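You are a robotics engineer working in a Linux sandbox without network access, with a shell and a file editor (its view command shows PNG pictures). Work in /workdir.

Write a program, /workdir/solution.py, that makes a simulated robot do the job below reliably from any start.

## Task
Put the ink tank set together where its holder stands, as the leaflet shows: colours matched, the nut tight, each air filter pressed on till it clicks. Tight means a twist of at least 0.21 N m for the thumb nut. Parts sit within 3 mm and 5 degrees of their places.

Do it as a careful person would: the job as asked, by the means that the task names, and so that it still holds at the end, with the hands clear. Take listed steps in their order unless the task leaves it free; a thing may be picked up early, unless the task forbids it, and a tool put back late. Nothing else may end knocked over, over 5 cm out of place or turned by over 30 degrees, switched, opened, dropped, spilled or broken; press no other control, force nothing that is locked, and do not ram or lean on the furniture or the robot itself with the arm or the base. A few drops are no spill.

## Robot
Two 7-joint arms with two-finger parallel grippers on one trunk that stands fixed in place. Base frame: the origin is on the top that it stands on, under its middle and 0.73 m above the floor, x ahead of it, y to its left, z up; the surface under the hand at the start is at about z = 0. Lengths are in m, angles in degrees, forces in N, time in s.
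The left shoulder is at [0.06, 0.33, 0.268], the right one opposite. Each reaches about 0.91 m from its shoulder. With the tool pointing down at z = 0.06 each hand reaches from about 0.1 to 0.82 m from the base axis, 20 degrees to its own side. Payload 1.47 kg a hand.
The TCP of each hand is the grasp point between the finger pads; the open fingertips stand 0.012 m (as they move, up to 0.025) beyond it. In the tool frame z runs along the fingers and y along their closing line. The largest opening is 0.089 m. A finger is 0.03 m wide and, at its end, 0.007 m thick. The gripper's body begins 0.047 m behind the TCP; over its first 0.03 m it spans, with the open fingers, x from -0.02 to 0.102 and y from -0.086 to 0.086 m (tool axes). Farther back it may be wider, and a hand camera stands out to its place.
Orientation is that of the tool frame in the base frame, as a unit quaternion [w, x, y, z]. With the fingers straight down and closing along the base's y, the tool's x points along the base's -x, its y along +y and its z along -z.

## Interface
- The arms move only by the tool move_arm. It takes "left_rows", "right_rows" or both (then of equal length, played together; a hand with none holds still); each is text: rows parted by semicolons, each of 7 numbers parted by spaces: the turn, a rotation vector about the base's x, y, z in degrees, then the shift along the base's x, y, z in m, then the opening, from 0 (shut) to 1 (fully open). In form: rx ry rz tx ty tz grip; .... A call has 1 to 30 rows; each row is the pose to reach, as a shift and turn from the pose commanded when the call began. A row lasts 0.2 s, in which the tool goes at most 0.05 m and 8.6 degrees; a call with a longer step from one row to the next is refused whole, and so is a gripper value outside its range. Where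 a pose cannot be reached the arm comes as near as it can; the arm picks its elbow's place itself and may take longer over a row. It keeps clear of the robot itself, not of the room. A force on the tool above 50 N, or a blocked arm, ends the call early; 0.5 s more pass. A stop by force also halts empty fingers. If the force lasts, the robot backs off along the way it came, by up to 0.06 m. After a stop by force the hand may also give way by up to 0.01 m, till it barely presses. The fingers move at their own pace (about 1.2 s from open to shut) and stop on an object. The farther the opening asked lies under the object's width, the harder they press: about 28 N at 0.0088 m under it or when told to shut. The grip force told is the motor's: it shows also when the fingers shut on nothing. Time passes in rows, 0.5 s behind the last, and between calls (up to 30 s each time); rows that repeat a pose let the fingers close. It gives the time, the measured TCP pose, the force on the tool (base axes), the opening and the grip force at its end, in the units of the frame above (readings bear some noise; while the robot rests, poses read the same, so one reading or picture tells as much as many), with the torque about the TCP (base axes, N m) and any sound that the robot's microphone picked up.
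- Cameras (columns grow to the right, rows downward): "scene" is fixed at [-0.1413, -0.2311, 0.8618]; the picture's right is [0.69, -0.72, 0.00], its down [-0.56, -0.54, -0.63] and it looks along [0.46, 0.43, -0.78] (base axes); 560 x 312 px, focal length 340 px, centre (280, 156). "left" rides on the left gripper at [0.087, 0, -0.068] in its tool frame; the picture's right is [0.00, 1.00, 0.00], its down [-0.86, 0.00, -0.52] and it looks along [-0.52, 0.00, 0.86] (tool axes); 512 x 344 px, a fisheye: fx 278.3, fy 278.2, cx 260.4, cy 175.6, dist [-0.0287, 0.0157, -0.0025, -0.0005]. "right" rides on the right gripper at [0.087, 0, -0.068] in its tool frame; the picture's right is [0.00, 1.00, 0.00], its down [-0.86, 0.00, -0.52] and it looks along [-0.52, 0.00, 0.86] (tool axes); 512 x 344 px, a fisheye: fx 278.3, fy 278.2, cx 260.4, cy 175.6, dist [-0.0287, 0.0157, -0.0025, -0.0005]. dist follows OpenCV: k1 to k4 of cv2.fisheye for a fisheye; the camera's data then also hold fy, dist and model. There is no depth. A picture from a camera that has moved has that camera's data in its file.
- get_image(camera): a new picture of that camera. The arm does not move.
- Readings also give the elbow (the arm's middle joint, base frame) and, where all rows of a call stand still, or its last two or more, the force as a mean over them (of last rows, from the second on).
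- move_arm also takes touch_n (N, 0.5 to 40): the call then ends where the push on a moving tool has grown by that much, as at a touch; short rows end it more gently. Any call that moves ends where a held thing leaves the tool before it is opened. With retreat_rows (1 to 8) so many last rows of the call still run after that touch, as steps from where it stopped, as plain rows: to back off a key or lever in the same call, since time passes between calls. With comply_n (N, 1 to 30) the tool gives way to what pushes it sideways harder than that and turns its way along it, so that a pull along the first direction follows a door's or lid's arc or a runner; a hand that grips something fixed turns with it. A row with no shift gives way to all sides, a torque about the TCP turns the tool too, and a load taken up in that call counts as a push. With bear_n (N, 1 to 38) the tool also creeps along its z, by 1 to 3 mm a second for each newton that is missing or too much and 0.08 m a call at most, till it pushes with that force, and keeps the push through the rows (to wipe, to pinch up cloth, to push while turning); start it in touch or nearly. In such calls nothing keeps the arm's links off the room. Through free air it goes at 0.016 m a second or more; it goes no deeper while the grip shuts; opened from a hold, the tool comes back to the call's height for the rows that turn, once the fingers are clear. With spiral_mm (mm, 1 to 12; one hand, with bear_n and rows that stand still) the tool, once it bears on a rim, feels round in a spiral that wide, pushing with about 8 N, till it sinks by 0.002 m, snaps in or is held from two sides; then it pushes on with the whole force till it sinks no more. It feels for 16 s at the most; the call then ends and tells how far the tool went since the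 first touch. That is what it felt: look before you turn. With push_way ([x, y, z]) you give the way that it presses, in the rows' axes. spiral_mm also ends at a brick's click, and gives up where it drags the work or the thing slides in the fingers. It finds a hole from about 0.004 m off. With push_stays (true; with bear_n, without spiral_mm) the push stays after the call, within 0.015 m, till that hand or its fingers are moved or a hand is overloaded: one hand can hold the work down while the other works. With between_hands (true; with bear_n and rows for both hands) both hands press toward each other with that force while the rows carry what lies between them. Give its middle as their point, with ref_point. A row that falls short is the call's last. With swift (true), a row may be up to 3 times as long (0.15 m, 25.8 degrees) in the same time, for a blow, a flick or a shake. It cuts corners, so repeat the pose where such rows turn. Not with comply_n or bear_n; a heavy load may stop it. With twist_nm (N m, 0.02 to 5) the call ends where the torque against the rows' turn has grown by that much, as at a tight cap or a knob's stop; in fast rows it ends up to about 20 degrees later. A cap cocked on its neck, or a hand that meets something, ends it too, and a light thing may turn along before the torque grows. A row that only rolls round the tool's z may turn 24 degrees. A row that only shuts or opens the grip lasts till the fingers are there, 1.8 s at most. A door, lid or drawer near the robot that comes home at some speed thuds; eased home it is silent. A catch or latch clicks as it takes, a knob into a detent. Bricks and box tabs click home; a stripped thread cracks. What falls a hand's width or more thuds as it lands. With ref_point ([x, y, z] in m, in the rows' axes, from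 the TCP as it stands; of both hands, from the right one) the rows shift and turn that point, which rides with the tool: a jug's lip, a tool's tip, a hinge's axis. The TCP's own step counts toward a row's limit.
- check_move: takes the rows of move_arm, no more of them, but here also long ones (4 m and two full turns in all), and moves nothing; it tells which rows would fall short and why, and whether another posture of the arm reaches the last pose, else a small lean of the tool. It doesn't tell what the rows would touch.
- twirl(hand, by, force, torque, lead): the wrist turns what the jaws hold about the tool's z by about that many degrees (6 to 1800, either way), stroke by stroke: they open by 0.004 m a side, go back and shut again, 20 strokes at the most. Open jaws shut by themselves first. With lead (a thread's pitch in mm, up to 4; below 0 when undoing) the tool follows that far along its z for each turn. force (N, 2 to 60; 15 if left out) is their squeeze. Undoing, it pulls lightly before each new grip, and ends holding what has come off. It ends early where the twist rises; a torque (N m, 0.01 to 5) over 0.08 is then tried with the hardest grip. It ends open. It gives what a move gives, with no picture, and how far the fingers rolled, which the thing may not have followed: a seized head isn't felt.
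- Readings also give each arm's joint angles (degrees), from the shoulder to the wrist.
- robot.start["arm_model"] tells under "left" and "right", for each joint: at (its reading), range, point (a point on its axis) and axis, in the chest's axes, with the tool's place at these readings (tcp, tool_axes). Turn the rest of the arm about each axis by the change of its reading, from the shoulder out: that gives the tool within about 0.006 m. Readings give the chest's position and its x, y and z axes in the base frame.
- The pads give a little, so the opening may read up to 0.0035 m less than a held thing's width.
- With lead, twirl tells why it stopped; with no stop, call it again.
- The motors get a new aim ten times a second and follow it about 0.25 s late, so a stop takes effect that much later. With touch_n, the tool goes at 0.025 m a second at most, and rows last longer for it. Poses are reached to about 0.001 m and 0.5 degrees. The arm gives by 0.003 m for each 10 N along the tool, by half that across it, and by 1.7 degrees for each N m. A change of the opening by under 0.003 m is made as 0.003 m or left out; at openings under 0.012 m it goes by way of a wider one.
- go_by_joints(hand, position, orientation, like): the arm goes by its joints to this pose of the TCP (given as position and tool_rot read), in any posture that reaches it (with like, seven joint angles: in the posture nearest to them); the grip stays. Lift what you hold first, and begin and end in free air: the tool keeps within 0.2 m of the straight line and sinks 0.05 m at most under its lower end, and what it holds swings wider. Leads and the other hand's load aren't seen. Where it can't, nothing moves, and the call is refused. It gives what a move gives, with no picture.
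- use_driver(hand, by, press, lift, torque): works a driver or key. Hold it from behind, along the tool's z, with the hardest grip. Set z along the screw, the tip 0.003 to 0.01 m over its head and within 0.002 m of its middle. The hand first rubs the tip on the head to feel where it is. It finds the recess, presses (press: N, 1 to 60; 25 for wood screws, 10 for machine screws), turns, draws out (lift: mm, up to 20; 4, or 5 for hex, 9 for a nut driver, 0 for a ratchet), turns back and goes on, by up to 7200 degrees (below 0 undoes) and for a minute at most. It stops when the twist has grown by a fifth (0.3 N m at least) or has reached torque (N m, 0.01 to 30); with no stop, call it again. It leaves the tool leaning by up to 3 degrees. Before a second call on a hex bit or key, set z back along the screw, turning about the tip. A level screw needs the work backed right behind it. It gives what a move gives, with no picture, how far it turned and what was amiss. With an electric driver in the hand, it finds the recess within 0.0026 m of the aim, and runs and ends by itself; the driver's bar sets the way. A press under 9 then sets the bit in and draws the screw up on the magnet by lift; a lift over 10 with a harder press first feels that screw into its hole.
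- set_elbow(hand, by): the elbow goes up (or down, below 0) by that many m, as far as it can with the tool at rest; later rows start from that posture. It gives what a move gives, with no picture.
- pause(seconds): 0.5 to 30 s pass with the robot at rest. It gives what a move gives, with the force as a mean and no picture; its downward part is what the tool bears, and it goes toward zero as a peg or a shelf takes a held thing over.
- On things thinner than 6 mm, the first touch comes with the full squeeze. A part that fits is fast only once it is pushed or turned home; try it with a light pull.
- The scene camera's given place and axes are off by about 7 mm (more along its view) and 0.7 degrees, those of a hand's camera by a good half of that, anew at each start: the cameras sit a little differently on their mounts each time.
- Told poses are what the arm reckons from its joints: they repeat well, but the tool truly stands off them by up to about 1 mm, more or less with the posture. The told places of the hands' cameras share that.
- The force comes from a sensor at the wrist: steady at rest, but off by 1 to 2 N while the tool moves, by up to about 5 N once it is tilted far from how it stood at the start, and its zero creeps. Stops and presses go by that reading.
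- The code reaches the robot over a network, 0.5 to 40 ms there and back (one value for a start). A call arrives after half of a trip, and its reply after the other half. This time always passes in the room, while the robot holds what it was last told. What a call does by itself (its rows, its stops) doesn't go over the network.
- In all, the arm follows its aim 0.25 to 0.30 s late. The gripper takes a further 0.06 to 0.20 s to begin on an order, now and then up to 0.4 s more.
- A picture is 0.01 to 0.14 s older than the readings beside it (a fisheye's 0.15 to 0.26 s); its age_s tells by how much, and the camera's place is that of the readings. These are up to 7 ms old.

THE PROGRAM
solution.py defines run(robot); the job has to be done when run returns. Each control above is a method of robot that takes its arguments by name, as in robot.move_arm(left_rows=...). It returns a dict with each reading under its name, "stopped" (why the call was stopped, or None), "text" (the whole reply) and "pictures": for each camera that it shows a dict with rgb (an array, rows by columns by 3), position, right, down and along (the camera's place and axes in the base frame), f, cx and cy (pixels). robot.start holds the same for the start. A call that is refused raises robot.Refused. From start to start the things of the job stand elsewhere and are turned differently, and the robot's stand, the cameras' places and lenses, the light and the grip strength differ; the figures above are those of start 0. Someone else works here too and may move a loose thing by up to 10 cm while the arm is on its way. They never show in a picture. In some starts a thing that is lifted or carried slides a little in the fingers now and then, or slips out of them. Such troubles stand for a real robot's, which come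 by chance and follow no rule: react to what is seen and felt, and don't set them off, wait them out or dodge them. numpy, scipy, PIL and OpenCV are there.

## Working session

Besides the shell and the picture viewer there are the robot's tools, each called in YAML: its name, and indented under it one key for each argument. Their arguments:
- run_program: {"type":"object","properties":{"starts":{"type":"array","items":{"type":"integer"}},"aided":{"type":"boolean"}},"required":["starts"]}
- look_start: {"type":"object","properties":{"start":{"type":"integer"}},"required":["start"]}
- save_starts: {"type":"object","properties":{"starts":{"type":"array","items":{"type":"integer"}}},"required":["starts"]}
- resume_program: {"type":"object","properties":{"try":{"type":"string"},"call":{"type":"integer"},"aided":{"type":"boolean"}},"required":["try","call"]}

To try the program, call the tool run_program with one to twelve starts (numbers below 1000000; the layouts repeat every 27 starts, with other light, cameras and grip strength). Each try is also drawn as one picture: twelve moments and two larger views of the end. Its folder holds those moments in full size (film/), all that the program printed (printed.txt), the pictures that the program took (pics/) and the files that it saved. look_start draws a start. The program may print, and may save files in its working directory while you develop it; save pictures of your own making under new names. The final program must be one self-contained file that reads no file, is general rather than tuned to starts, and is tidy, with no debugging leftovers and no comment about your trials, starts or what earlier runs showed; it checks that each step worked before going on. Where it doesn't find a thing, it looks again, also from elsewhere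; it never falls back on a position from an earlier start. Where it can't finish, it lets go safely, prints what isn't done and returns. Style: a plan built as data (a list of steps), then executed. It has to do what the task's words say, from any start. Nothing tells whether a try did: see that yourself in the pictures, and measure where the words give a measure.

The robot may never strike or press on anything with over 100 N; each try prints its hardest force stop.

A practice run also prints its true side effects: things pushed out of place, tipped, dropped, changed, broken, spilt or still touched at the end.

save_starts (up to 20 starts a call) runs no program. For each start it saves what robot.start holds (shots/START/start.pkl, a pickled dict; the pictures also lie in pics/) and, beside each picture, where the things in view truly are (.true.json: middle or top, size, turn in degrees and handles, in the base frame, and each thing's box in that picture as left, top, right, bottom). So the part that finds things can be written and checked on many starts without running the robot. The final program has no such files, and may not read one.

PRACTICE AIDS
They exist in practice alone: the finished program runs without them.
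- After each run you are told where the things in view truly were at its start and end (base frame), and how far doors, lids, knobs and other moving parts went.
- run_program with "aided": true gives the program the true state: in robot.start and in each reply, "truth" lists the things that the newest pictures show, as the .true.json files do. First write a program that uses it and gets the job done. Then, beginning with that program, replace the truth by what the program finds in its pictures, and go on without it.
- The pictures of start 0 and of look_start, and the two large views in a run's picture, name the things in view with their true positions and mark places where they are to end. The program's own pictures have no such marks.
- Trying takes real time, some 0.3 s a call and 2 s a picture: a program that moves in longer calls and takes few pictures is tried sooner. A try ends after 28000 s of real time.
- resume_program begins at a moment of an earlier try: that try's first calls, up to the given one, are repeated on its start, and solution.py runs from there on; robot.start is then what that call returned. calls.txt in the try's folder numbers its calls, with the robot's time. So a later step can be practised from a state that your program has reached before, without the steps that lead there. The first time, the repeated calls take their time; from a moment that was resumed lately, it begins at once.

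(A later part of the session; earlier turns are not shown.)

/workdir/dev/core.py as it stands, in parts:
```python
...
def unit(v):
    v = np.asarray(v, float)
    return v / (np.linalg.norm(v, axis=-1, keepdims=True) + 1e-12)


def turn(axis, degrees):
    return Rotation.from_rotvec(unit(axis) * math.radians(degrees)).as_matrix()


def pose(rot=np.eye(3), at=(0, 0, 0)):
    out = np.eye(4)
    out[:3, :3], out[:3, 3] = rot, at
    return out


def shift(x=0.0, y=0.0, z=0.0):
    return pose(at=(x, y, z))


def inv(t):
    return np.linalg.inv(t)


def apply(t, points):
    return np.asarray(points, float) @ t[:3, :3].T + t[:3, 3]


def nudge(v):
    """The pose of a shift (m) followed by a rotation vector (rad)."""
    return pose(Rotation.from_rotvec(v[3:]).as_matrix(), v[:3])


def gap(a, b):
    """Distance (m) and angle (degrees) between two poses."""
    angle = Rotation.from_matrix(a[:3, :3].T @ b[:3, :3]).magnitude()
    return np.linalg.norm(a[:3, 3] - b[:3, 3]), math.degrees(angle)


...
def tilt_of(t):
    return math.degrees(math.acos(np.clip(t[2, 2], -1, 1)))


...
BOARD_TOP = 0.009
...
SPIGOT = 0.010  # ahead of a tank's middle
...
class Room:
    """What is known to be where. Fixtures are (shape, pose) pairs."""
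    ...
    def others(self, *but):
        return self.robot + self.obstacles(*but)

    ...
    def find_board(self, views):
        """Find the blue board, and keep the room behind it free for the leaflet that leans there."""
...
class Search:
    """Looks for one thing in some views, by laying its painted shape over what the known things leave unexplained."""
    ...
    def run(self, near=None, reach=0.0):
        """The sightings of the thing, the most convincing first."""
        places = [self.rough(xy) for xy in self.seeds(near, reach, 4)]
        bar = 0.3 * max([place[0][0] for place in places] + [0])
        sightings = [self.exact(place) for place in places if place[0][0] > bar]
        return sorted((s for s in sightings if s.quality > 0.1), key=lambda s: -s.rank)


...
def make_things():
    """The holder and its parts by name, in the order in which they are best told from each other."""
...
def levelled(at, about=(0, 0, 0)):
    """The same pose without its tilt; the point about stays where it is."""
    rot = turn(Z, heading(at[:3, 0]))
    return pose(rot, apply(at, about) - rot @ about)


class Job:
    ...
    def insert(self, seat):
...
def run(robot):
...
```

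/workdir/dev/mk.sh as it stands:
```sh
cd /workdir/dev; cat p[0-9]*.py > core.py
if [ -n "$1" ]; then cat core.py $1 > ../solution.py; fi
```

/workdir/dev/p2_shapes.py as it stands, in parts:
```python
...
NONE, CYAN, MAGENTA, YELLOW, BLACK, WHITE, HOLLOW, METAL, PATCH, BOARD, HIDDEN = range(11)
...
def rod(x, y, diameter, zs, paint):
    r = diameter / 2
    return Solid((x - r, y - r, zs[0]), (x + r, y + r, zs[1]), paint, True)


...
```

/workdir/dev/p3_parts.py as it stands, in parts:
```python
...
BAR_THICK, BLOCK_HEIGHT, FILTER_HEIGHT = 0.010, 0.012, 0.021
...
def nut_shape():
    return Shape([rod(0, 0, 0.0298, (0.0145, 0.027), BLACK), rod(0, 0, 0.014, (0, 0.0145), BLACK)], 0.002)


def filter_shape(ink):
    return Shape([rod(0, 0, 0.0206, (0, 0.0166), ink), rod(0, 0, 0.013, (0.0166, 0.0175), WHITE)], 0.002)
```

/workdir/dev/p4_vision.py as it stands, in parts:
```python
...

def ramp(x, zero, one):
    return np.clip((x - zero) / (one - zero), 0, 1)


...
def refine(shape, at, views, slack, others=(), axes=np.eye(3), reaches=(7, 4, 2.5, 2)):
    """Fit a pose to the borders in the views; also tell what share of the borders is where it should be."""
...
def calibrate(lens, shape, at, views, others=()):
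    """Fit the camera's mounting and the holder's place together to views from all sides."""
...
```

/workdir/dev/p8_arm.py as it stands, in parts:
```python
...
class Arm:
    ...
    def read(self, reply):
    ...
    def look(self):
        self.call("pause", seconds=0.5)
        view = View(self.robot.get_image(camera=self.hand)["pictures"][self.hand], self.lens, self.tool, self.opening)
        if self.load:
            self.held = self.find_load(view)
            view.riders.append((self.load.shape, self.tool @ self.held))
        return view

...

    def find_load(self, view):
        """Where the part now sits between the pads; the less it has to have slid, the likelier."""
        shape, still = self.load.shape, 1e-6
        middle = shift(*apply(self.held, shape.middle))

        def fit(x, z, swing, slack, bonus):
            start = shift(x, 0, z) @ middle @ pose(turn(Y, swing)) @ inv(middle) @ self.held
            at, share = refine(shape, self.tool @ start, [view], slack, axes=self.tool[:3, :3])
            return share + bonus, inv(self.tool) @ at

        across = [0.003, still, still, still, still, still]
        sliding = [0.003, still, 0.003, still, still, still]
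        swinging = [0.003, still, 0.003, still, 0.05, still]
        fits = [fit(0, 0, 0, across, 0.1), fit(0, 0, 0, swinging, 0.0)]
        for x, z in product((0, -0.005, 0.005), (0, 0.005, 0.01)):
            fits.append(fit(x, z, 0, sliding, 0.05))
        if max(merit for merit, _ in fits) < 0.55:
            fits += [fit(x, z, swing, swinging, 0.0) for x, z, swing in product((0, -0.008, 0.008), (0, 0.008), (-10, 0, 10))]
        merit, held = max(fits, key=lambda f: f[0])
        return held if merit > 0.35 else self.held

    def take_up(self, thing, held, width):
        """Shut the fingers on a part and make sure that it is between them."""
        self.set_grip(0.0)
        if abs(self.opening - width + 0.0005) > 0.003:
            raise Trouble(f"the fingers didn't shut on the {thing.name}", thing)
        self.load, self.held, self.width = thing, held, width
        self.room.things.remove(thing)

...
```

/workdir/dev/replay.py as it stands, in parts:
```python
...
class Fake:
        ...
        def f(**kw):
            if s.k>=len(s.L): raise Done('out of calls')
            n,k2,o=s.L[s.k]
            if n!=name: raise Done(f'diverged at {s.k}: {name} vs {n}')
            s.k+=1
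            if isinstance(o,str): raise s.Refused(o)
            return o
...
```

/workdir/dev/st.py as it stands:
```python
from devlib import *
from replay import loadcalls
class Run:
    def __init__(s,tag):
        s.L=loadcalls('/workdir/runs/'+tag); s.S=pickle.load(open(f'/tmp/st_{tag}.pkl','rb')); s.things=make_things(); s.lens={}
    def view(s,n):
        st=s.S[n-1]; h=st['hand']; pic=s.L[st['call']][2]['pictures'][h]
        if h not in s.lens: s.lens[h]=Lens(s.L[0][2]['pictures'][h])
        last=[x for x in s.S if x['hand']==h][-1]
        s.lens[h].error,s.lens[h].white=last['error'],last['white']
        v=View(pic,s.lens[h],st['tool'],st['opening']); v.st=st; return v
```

View /tmp/a.png

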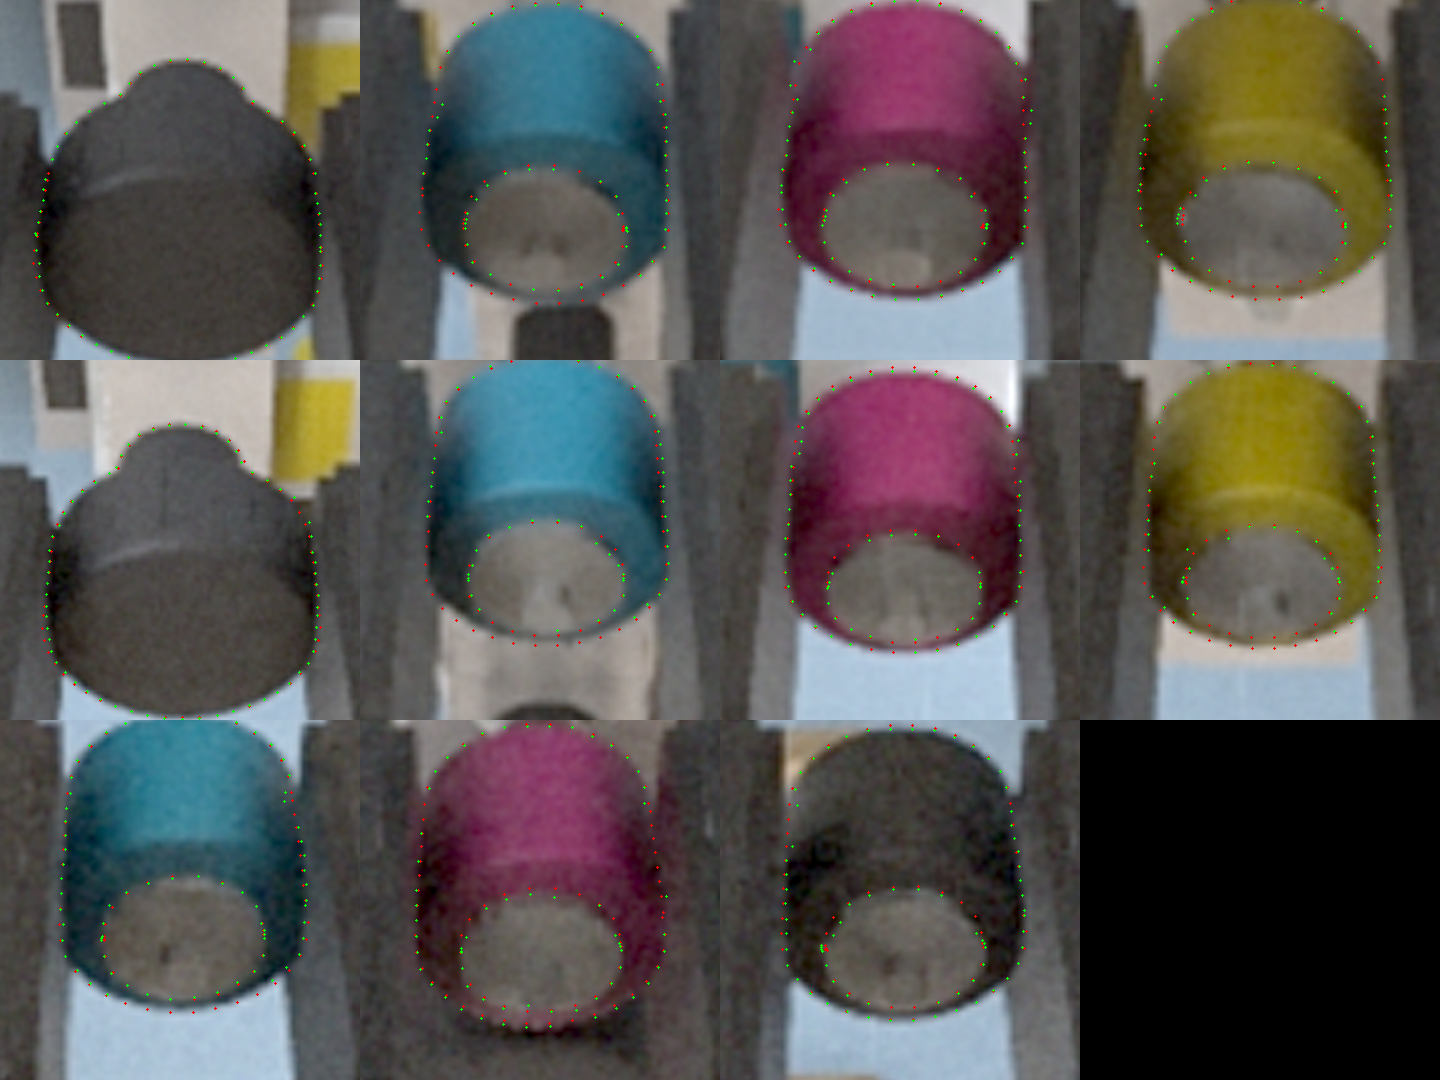

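```bash
cd /workdir/dev; python - <<'EOF'
import re
def sub(f,a,b):
    s=open(f).read(); assert s.count(a)==1,(f,a[:50],s.count(a)); open(f,'w').write(s.replace(a,b))
sub('p3_parts.py','''[rod(0, 0, 0.0298, (0.0145, 0.027), BLACK), rod(0, 0, 0.014, (0, 0.0145), BLACK)], 0.002)''',
 '''[rod(0, 0, 0.0296, (0.0148, 0.027), BLACK), rod(0, 0, 0.0159, (0, 0.0148), BLACK)], 0.002)''')
sub('p3_parts.py','''[rod(0, 0, 0.0206, (0, 0.0166), ink), rod(0, 0, 0.013, (0.0166, 0.0175), WHITE)], 0.002)''',
 '''[rod(0, 0, 0.0204, (0, 0.0164), ink), rod(0, 0, 0.0129, (0.0164, 0.0181), WHITE),
                  rod(0, 0, 0.0038, (0.0181, FILTER_HEIGHT), WHITE)], 0.002)''')
s=open('p8_arm.py').read()
a=s.index('    def find_load'); b=s.index('    def take_up')
s=s[:a]+s[b:]
s=s.replace('''        if self.load:
            self.held = self.find_load(view)
            view.riders.append((self.load.shape, self.tool @ self.held))
''','''        if self.load:
            self.held = inv(self.tool) @ find_load(view, self.load.shape, self.tool @ self.held)
            view.riders.append((self.load.shape, self.tool @ self.held))
''')
open('p8_arm.py','w').write(s)
s=open('p4_vision.py').read().rstrip('\n')+'''


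def find_load(view, shape, at):
    """Where a part now is between the pads: likeliest where it was, else slid the way it hangs, else swung."""
    closing = view.tool[:3, 1]
    aside = unit(np.cross(Z, closing))
    pads = pose(np.array([aside, closing, np.cross(aside, closing)]).T, view.tool[:3, 3])
    fingers, view.riders = view.riders, []  # they hide nothing that lies between them
    best, most = at, 0.25
    for odds, asides, downs, swings in SLIDES:
        for x, z, swing in product(asides, downs, swings) if most < 0.7 + odds else ():
            start = pads @ pose(turn(Y, swing), (x, 0, z)) @ inv(pads) @ at
            slack = [0.002 if len(asides) > 1 else 0.0005, 0.0005, 0.002 if len(downs) > 1 else 0.0005,
                     STILL, 0.05 if len(swings) > 1 else STILL, STILL]
            fit, share = refine(shape, start, [view], slack, axes=pads[:3, :3], reaches=(6, 3, 2))
            if share + odds > most:
                best, most = fit, share + odds
    view.riders = fingers
    return best

'''
s=s.replace('''def ramp(x, zero, one):''','''STILL = 1e-6  # the slack of what can't have changed
SLIDES = [(0.0, [0], [0], [0]),  # the odds of a kind of slide, and its shifts aside, shifts down and swings to try
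          (-0.08, [0], [0.002, 0.005, 0.008, 0.011, -0.003], [0]),
          (-0.16, [0], [0, 0.005], [0, -6, 6, -13, 13, -22, 22]),
          (-0.2, [-0.008, -0.004, 0.004, 0.008], [0, 0.005], [0])]


def ramp(x, zero, one):''')
open('p4_vision.py','w').write(s)
EOF
sh mk.sh; cat > t_hand.py <<'EOF'
from st import *
import sys,time,core
log=[]
_r=core.refine
def rf(*a,**k):
    r=_r(*a,**k); log.append(r[1]); return r
core.refine=rf
for tag in sys.argv[1:]:
    R=Run(tag); S=R.S
    for k,st in enumerate(S):
        nm=st['load']
        if not nm: continue
        if S[k-1]['load']!=nm: h0=h=st['before']
        if k>1 and S[k-1]['load']==S[k-2]['load']==S[k-3]['load']==nm: continue
        v=R.view(k+1); sh=R.things[nm].shape; log.clear(); t=time.time()
        h=inv(v.tool)@core.find_load(v,sh,v.tool@h)
        print(tag[4:],k+1,nm.ljust(14),'tilt %3.0f'%(180-tilt_of(v.tool)),'d',((apply(h,sh.middle)-apply(h0,sh.middle))*1000).round(1),'rot %.1f'%Rotation.from_matrix(h[:3,:3]@h0[:3,:3].T).as_rotvec(degrees=True)[1],np.round([log[0]]+[max(x) for x in (log[1:6],log[6:20],log[20:]) if x],2),'%.1fs'%(time.time()-t))
EOF
python t_hand.py 012_start0 012_start3 012_start9
```

```text
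start0 33 cyan tank      tilt   0 d [ 0.4  0.5 -0.8] rot 0.0 [0.69] 0.0s
start0 34 cyan tank      tilt   0 d [ 0.6  0.4 -0.8] rot 0.0 [0.74] 0.0s
start0 40 magenta tank   tilt   0 d [ 0.3  0.5 -0.5] rot 0.0 [0.69] 0.0s
start0 41 magenta tank   tilt   0 d [ 0.1  0.6 -0.6] rot 0.0 [0.53 0.57 0.54] 0.2s
start0 47 yellow tank    tilt   0 d [-0.4  0.4 -0.5] rot -0.0 [0.74] 0.0s
start0 48 yellow tank    tilt   0 d [-0.1  0.4 -0.6] rot -0.0 [0.73] 0.0s
start0 55 black tank     tilt  30 d [-0.5  0.5 -0.6] rot 0.0 [0.47 0.46 0.46 0.48] 0.3s
start0 56 black tank     tilt  60 d [-0.6  0.8 -0.4] rot 0.0 [0.52 0.52 0.54] 0.2s
start0 61 black tank     tilt   0 d [-0.9  0.1  0.4] rot -0.0 [0.69] 0.0s
start0 62 black tank     tilt   0 d [-0.8  0.3  0.1] rot -0.0 [0.53 0.53 0.64] 0.2s
start0 69 clamp bar      tilt   0 d [0.9 0.6 0.8] rot -0.0 [0.65] 0.0s
start0 70 clamp bar      tilt   0 d [1.2 0.4 0.7] rot -0.0 [0.66] 0.0s
start0 80 thumb nut      tilt   0 d [ 0.3  0.2 -0. ] rot -0.0 [0.93] 0.0s
start0 81 thumb nut      tilt   3 d [ 0.2  0.4 -0. ] rot -0.0 [0.91] 0.0s
start0 89 cyan filter    tilt   0 d [-0.5  0.7 -0.3] rot 0.0 [0.63] 0.0s
start0 90 cyan filter    tilt   8 d [-0.5  0.5 -0.2] rot 0.0 [0.63] 0.0s
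start0 100 cyan filter    tilt   0 d [0.3 0.2 0.1] rot 0.0 [0.64] 0.0s
start0 101 cyan filter    tilt   0 d [ 0.2  0.5 -0.1] rot 0.0 [0.68] 0.0s
start0 109 magenta filter tilt   0 d [-0.3  0.4  0.1] rot 0.0 [0.84] 0.0s
start0 110 magenta filter tilt   0 d [-0.4  0.3  0.2] rot 0.0 [0.92] 0.0s
start0 120 yellow filter  tilt   0 d [-0.1  0.6 -0. ] rot 0.0 [0.75] 0.0s
start0 121 yellow filter  tilt   0 d [-0.1  0.5 -0. ] rot 0.0 [0.67] 0.0s
start0 129 black filter   tilt   0 d [-0.2  0.2  0.3] rot 0.0 [0.82] 0.0s
start0 130 black filter   tilt   0 d [-0.1  0.3  0.8] rot 0.0 [0.83] 0.0s
start3 26 cyan tank      tilt   0 d [-0.   0.2  5.4] rot 0.0 [0.28 0.71] 0.1s
start3 27 cyan tank      tilt   0 d [0.1 0.3 5.4] rot 0.0 [0.7] 0.0s
start3 33 magenta tank   tilt   0 d [-0.1  0.3  0. ] rot 0.0 [0.66] 0.0s
start3 34 magenta tank   tilt   0 d [ 0.3  0.4 -0.3] rot 0.0 [0.48 0.53 0.52 0.53] 0.3s
start3 40 yellow tank    tilt   0 d [0.1 0.4 2.6] rot -0.0 [0.68] 0.0s
start3 41 yellow tank    tilt   0 d [-0.4  0.3  3.5] rot -0.0 [0.66] 0.0s
start3 47 black tank     tilt  20 d [-0.4  0.3 -0.1] rot -0.0 [0.68] 0.0s
start3 48 black tank     tilt  20 d [-0.6 -0.1 -0.2] rot 0.0 [0.72] 0.0s
start3 53 black tank     tilt   0 d [-0.7  0.1  0.2] rot -0.0 [0.74] 0.0s
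start3 54 black tank     tilt   0 d [-0.7  0.5  0.2] rot -0.0 [0.64] 0.0s
start3 61 clamp bar      tilt   0 d [ 0.6  0.3 -0.6] rot -0.0 [0.45 0.47 0.44 0.45] 0.4s
start3 62 clamp bar      tilt   0 d [ 0.7  0.1 -0.7] rot -0.0 [0.59 0.59] 0.1s
start3 72 thumb nut      tilt   0 d [-0.1  0.2  0.1] rot -0.0 [0.9] 0.0s
start3 73 thumb nut      tilt   3 d [-0.2  0.4 -0.2] rot -0.0 [0.94] 0.0s
start3 81 cyan filter    tilt   0 d [0.5 0.5 0.3] rot -0.0 [0.69] 0.0s
start3 82 cyan filter    tilt   0 d [0.6 0.6 0.3] rot 0.0 [0.61 0.63] 0.1s
start3 92 cyan filter    tilt  50 d [-3.3 -0.1  2. ] rot 0.0 [0.43 0.55 0.58 0.3 ] 0.2s
start3 93 cyan filter    tilt  50 d [-3.2  0.5  2. ] rot 0.0 [0.53 0.5  0.57] 0.2s
start3 107 cyan filter    tilt   0 d [-0.5  0.3 -0.3] rot -0.0 [0.76] 0.0s
start3 108 cyan filter    tilt  70 d [-0.3  0.2 -0.1] rot -0.0 [0.58 0.6 ] 0.1s
start3 114 cyan filter    tilt   0 d [0.4 0.2 0.6] rot 0.0 [0.76] 0.0s
start3 115 cyan filter    tilt   0 d [0.5 0.6 0.9] rot 0.0 [0.73] 0.0s
start3 123 magenta filter tilt   0 d [-0.5  0.3 -0.1] rot 0.0 [0.76] 0.0s
start3 124 magenta filter tilt   0 d [-0.7  0.  -0.2] rot 0.0 [0.8] 0.0s
start3 132 yellow filter  tilt   0 d [0.1 0.6 0.2] rot 0.0 [0.66] 0.0s
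start3 133 yellow filter  tilt   0 d [0.  0.2 0.2] rot 0.0 [0.63] 0.0s
start9 22 cyan tank      tilt   0 d [-0.4 -0.2 -0.4] rot -0.0 [0.72] 0.0s
start9 23 cyan tank      tilt   0 d [-0.6 -0.3 -0.6] rot 0.0 [0.76] 0.0s
start9 29 magenta tank   tilt   0 d [-0.1  0.1  6. ] rot 0.0 [0.23 0.76] 0.1s
start9 30 magenta tank   tilt   0 d [-0.3 -0.   6.2] rot 0.0 [0.59 0.59] 0.1s
start9 36 yellow tank    tilt   0 d [ 0.2 -0.4 -0.7] rot 0.0 [0.72] 0.0s
start9 37 yellow tank    tilt   0 d [ 0.  -0.3 -1.1] rot 0.0 [0.59 0.6 ] 0.1s
start9 43 black tank     tilt   0 d [-1.3  0.   0.5] rot -0.0 [0.72] 0.0s
start9 44 black tank     tilt   0 d [-1.1  0.   0.3] rot -0.0 [0.66] 0.0s
start9 51 clamp bar      tilt   0 d [ 0.1  0.3 -0.6] rot 0.0 [0.54 0.55] 0.1s
start9 52 clamp bar      tilt   0 d [-0.1  0.1 -0.3] rot 0.0 [0.48 0.5  0.5  0.51] 0.4s
start9 59 thumb nut      tilt   0 d [-0.2  0.1  0.1] rot -0.0 [0.93] 0.0s
start9 60 thumb nut      tilt   4 d [-0.1 -0.2  0.2] rot -0.0 [0.93] 0.0s
start9 68 cyan filter    tilt   0 d [0.4 0.2 0.4] rot 0.0 [0.81] 0.0s
start9 69 cyan filter    tilt   0 d [0.3 0.1 0.4] rot 0.0 [0.78] 0.0s
start9 77 magenta filter tilt   0 d [-0.3  0.2 -0.1] rot -0.0 [0.76] 0.0s
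start9 78 magenta filter tilt   0 d [-0.6 -0.1 -0.4] rot 0.0 [0.69] 0.0s
start9 86 yellow filter  tilt   0 d [ 0.5 -0.   0.6] rot 0.0 [0.73] 0.0s
start9 87 yellow filter  tilt   0 d [0.4 0.2 0.7] rot 0.0 [0.75] 0.0s
start9 95 black filter   tilt   0 d [-0.5  0.2 -0.1] rot 0.0 [0.81] 0.0s
start9 96 black filter   tilt   0 d [-0.5  0.1  0.2] rot 0.0 [0.77] 0.0s
```

```bash
cd /workdir/dev; sed -i 's/if most < 0.7 + odds else ()/if most < 0.8 + odds else ()/; s/slack = \[0.002 if len(asides) > 1 else 0.0005, 0.0005, 0.002 if len(downs) > 1 else 0.0005,/slack = [0.002 if len(asides) > 1 else 0.0004, 0.0005, 0.002 if len(downs) > 1 else 0.0006,/' p4_vision.py; sh mk.sh
cat > t_cal.py <<'EOF'
from st import *
import sys,time
rng=np.random.default_rng(1)
def cal(lens,holder,room,views,mode):
    fits=[]
    if mode>0:
        lens.error=np.zeros(6)
        s=Search(room,holder,views).run(holder.middle,0.1)
        if s: holder.at=s[0].at
    errs=[(0,0)]+([(-7,-7),(-7,7),(7,-7),(7,7)] if mode>1 else [])
    for e in errs:
        for flip in (0,180):
            lens.error=np.r_[e,0,0,0,0]/1000
            start=levelled(holder.at)@shift(SPIGOT)@pose(turn(Z,flip))@shift(-SPIGOT); start[2,3]=BOARD_TOP
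            fits.append((*calibrate(lens,holder.shape,start,views,room.others(holder)),lens.error))
        if max(f[1] for f in fits)>0.72: break
    return max(fits,key=lambda f:f[1]),len(fits)
for tag in sys.argv[1:]:
    R=Run(tag); S=R.S
    V=[R.view(n) for n in range(1,15)]; lens=V[0].lens; true=[v.camera for v in V]; e0=lens.error.copy(); H=S[-1]['things']['holder']
    for trial in range(7):
        err=e0 if trial==0 else rng.normal(size=6)*[3,3,5,4.5,4.5,4.5]*1.6/1000
        for v,c in zip(V,true): v.told=c@inv(nudge(err))
        lens.error=np.zeros(6)
        room=Room([np.array([.06,.33,.268]),np.array([.06,-.33,.268])]); th=make_things(); room.things=list(th.values()); holder=th['holder']
        room.find_board(V[:10]); s=Search(room,holder,V[:10]).run(); at0=s[0].at
        o=[]
        for mode in (0,1,2):
            holder.at=at0; t=time.time(); (at,sh,e),n=cal(lens,holder,room,V[10:],mode)
            o.append('%.2f/%d d%.1f %.0fs'%(sh,n,gap(at,H)[0]*1000,time.time()-t))
        print(tag,(err*1000).round(0),'sweep d %.0f'%(np.linalg.norm(apply(at0,[SPIGOT,0,0])-apply(H,[SPIGOT,0,0]))*1000),o,flush=True)
EOF
export OMP_NUM_THREADS=1 OPENBLAS_NUM_THREADS=1; (python t_cal.py 012_start0 > /tmp/c0 & python t_cal.py 012_start3 > /tmp/c1; wait); cat /tmp/c0 /tmp/c1
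```

```text
012_start0 [ 5.  5.  4. -1.  5.  2.] sweep d 11 ['0.34/2 d12.3 0s', '0.84/2 d0.5 1s', '0.84/2 d0.5 1s']
012_start0 [ 2.  4.  3. -9.  7.  3.] sweep d 10 ['0.85/2 d0.5 0s', '0.85/2 d0.5 1s', '0.85/2 d0.5 1s']
012_start0 [-3.  3.  3.  2.  0.  4.] sweep d 4 ['0.84/2 d0.5 0s', '0.84/2 d0.5 1s', '0.84/2 d0.5 1s']
012_start0 [-4. -1. -4.  4.  0. -2.] sweep d 5 ['0.83/2 d0.5 0s', '0.83/2 d0.5 1s', '0.83/2 d0.5 1s']
012_start0 [-4. -1.  0. -2.  9.  7.] sweep d 1 ['0.84/2 d0.5 0s', '0.84/2 d0.5 1s', '0.84/2 d0.5 1s']
012_start0 [-13.  -9.  -1.  -3.   2.   2.] sweep d 14 ['0.37/2 d14.3 0s', '0.37/2 d17.6 1s', '0.84/4 d0.5 1s']
012_start0 [10. -5. -3. 15.  5.  5.] sweep d 18 ['0.34/2 d14.9 0s', '0.43/2 d15.7 1s', '0.43/10 d15.7 2s']
012_start3 [ 1. -3.  0.  3.  3.  2.] sweep d 4 ['0.85/2 d1.3 0s', '0.85/2 d1.3 1s', '0.85/2 d1.3 1s']
012_start3 [ 2.  4.  3. -9.  7.  3.] sweep d 8 ['0.85/2 d1.4 0s', '0.85/2 d1.4 1s', '0.85/2 d1.4 1s']
012_start3 [-3.  3.  3.  2.  0.  4.] sweep d 4 ['0.85/2 d1.3 0s', '0.85/2 d1.3 1s', '0.85/2 d1.3 1s']
012_start3 [-4. -1. -4.  4.  0. -2.] sweep d 7 ['0.85/2 d1.4 0s', '0.85/2 d1.4 1s', '0.85/2 d1.4 1s']
012_start3 [-4. -1.  0. -2.  9.  7.] sweep d 2 ['0.85/2 d1.4 0s', '0.85/2 d1.4 1s', '0.85/2 d1.4 1s']
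012_start3 [-13.  -9.  -1.  -3.   2.   2.] sweep d 15 ['0.35/2 d13.9 0s', '0.43/2 d9.6 1s', '0.85/4 d1.3 1s']
012_start3 [10. -5. -3. 15.  5.  5.] sweep d 17 ['0.35/2 d12.6 0s', '0.44/2 d16.3 1s', '0.45/10 d10.2 2s']
```

```bash
cd /workdir/dev; python - <<'EOF'
s=open('t_cal.py').read()
a=s.index('def cal('); b=s.index('for tag in')
s=s[:a]+'''def cal(lens,holder,room,views,mode):
    fits=[]
    for e in product((0,-0.008,0.008),repeat=2):
        for flip in (0,180):
            lens.error=np.r_[e,0,0,0,0]
            if not flip: s=Search(room,holder,views).run(holder.middle,0.1)
            if not s: continue
            start=levelled(s[0].at)@shift(SPIGOT)@pose(turn(Z,flip))@shift(-SPIGOT); start[2,3]=BOARD_TOP
            fits.append((*calibrate(lens,holder.shape,start,views,room.others(holder)),lens.error))
        if max(f[1] for f in fits)>0.72: break
    return max(fits,key=lambda f:f[1]),len(fits)
'''+s[b:].replace('(0,1,2)','(2,)').replace('range(7)','range(22)').replace("default_rng(1)","default_rng(1)")
open('t_cal.py','w').write(s)
EOF
export OMP_NUM_THREADS=1 OPENBLAS_NUM_THREADS=1; (python t_cal.py 012_start0 > /tmp/c0 & python t_cal.py 012_start9 > /tmp/c1; wait); paste <(cut -c12- /tmp/c0) <(sed 's/.*sweep//' /tmp/c1)
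```

```text
[ 5.  5.  4. -1.  5.  2.] sweep d 11 ['0.84/2 d0.5 1s']	 d 8 ['0.84/2 d0.6 1s']
[ 2.  4.  3. -9.  7.  3.] sweep d 10 ['0.85/2 d0.5 1s']	 d 10 ['0.84/2 d0.6 1s']
[-3.  3.  3.  2.  0.  4.] sweep d 4 ['0.84/2 d0.5 1s']	 d 4 ['0.83/2 d0.6 1s']
[-4. -1. -4.  4.  0. -2.] sweep d 5 ['0.83/2 d0.5 1s']	 d 5 ['0.83/2 d0.6 1s']
[-4. -1.  0. -2.  9.  7.] sweep d 1 ['0.84/2 d0.5 1s']	 d 1 ['0.84/2 d0.6 1s']
[-13.  -9.  -1.  -3.   2.   2.] sweep d 14 ['0.84/4 d0.5 2s']	 d 14 ['0.84/4 d0.6 2s']
[10. -5. -3. 15.  5.  5.] sweep d 18 ['0.83/14 d0.5 7s']	 d 17 ['0.83/14 d0.6 7s']
[-2. -8.  1.  1. -9. -5.] sweep d 10 ['0.84/2 d0.5 1s']	 d 10 ['0.84/2 d0.6 1s']
[-0. -5. -1.  1.  0. -4.] sweep d 4 ['0.84/2 d0.5 1s']	 d 4 ['0.84/2 d0.6 1s']
[ 3.  4.  3. -6.  5. -4.] sweep d 9 ['0.84/2 d0.6 1s']	 d 10 ['0.84/2 d0.6 1s']
[ 4. -5.  7. -0. -9. -2.] sweep d 8 ['0.84/2 d0.5 1s']	 d 8 ['0.84/2 d0.6 1s']
[ 0.  1. -8. -8.  1. -3.] sweep d 8 ['0.84/2 d0.6 1s']	 d 9 ['0.84/2 d0.6 1s']
[  1.   4. -13.   2.   9.  -2.] sweep d 13 ['0.83/2 d0.6 1s']	 d 13 ['0.83/2 d0.7 1s']
[ -4.   4.   2.   6.  -2. -11.] sweep d 16 ['0.83/2 d0.6 1s']	 d 7 ['0.83/2 d0.6 1s']
[ -1.  -2.   6.   1. -12.  -9.] sweep d 7 ['0.84/2 d0.5 1s']	 d 8 ['0.84/2 d0.6 1s']
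[ 4.  3. -5. -0.  3.  3.] sweep d 19 ['0.84/2 d0.5 1s']	 d 9 ['0.83/2 d0.6 1s']
[  4.   1.  -1.  -2.   8. -16.] sweep d 6 ['0.84/2 d0.7 1s']	 d 5 ['0.84/2 d0.7 1s']
[ -1.   0. -11.   2.  -5.   6.] sweep d 12 ['0.83/2 d0.5 1s']	 d 12 ['0.83/2 d0.6 1s']
[ -1.   3.  10.   3.  -6. -11.] sweep d 8 ['0.83/2 d0.6 1s']	 d 9 ['0.83/2 d0.6 1s']
[ 8. -1. -6.  1. -1.  6.] sweep d 11 ['0.84/2 d0.5 1s']	 d 10 ['0.83/2 d0.6 1s']
[ 0.  0. -6.  3. -7.  5.] sweep d 7 ['0.83/2 d0.5 1s']	 d 7 ['0.83/2 d0.6 1s']
[  7.  -7. -20.   4.  18.  -7.] sweep d 22 ['0.83/4 d0.6 2s']	 d 25 ['0.83/4 d0.7 2s']
```

```bash
cd /workdir; cat > /tmp/a.py <<'EOF'
import sys; sys.path.insert(0,'/workdir/dev')
from replay import loadcalls
import pickle
seen=set()
for tag in ('012_start0','012_start3','012_start9'):
    f=open(f'runs/{tag}/calls.pkl','rb'); prev=None; k=0
    while True:
        try: n,kw,o=pickle.load(f)
        except EOFError: break
        if isinstance(o,dict):
            if 'spiral_mm' in kw: print(tag,k,round(o['clock']-prev,1),o['stopped'][:90],[l for l in o['text'].split('\n') if 'first touch' in l])
            key=(n,(o.get('stopped') or '').split('): ')[-1][:40])
            if key not in seen and o.get('stopped'): seen.add(key); print('   KIND',n,o['stopped'], list(o.keys())[-6:])
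            if tag=='012_start3' and (57<=k<=60 or 406<=k<=410): print(k,n,o['clock'],o['left_position'],o['left_opening'],o.get('stopped'),o.get('heard'))
            prev=o.get('clock',prev)
        k+=1
EOF
python /tmp/a.py; grep -h -i "spiral" -A3 runs/0{07,08,09,10,11}*/printed.txt 2>/dev/null | cut -c1-260 | head -30
```

```text
   KIND move_arm stopped in row 9 (left hand): the force on the tool changed by as much as was asked; the commanded pose now lies on the row's line, as far along as the tool got ['right_elbow', "left joints allow a turn about the tool's z of", 'chest position', 'chest axes', 'stopped in row 9 (left hand)', 'pictures']
012_start0 312 2.6 stopped in row 4 (left hand): it sank and bears again, or is held from two sides; the comm ['the left tool went since the first touch: [-0.0009, 0.0, -0.0059]']
   KIND move_arm stopped in row 4 (left hand): it sank and bears again, or is held from two sides; the commanded pose is now the measured one ["left joints allow a turn about the tool's z of", 'the left tool went since the first touch', 'chest position', 'chest axes', 'stopped in row 4 (left hand)', 'pictures']
   KIND twirl the twist at the wrist rose to the torque asked for ['right_elbow', 'chest position', 'chest axes', 'fingers rolled', 'strokes', 'pictures']
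   KIND move_arm stopped in row 5 (left hand): the torque grew by the amount asked; the commanded pose is now the measured one ['right_elbow', "left joints allow a turn about the tool's z of", 'chest position', 'chest axes', 'stopped in row 5 (left hand)', 'pictures']
012_start0 452 3.6 stopped in row 4 (left hand): it sank and bears again, or is held from two sides; the comm ['the left tool went since the first touch: [-0.0003, 0.0028, -0.0079]']
012_start0 496 3.7 stopped in row 4 (left hand): it sank and bears again, or is held from two sides; the comm ['the left tool went since the first touch: [-0.0012, -0.0023, -0.0067]']
57 move_arm 93.2 [0.4247, 0.2183, 0.1571] 0.062 None None
58 move_arm 97.6 [0.4245, 0.2194, 0.0834] 0.062 None None
59 move_arm 99.5 [0.4244, 0.2194, 0.0833] 0.0499 None None
   KIND move_arm stopped in row 5 (left hand): the held thing left the tool; the commanded pose is now the measured one ['right_elbow', "left joints allow a turn about the tool's z of", 'chest position', 'chest axes', 'stopped in row 5 (left hand)', 'pictures']
60 move_arm 100.9 [0.4242, 0.2194, 0.1586] 0.0312 stopped in row 5 (left hand): the held thing left the tool; the commanded pose is now the measured one None
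012_start3 129 5.3 stopped in row 4 (left hand): it sank and bears again, or is held from two sides; the comm ['the left tool went since the first touch: [-0.0008, 0.0002, -0.0265]']
012_start3 296 3.8 stopped in row 4 (left hand): it sank and bears again, or is held from two sides; the comm ['the left tool went since the first touch: [-0.0015, 0.0016, -0.0065]']Traceback (most recent call last):
  File "/tmp/a.py", line 14, in <module>
    if tag=='012_start3' and (57<=k<=60 or 406<=k<=410): print(k,n,o['clock'],o['left_position'],o['left_opening'],o.get('stopped'),o.get('heard'))
                                                                   ~^^^^^^^^^
KeyError: 'clock'
```

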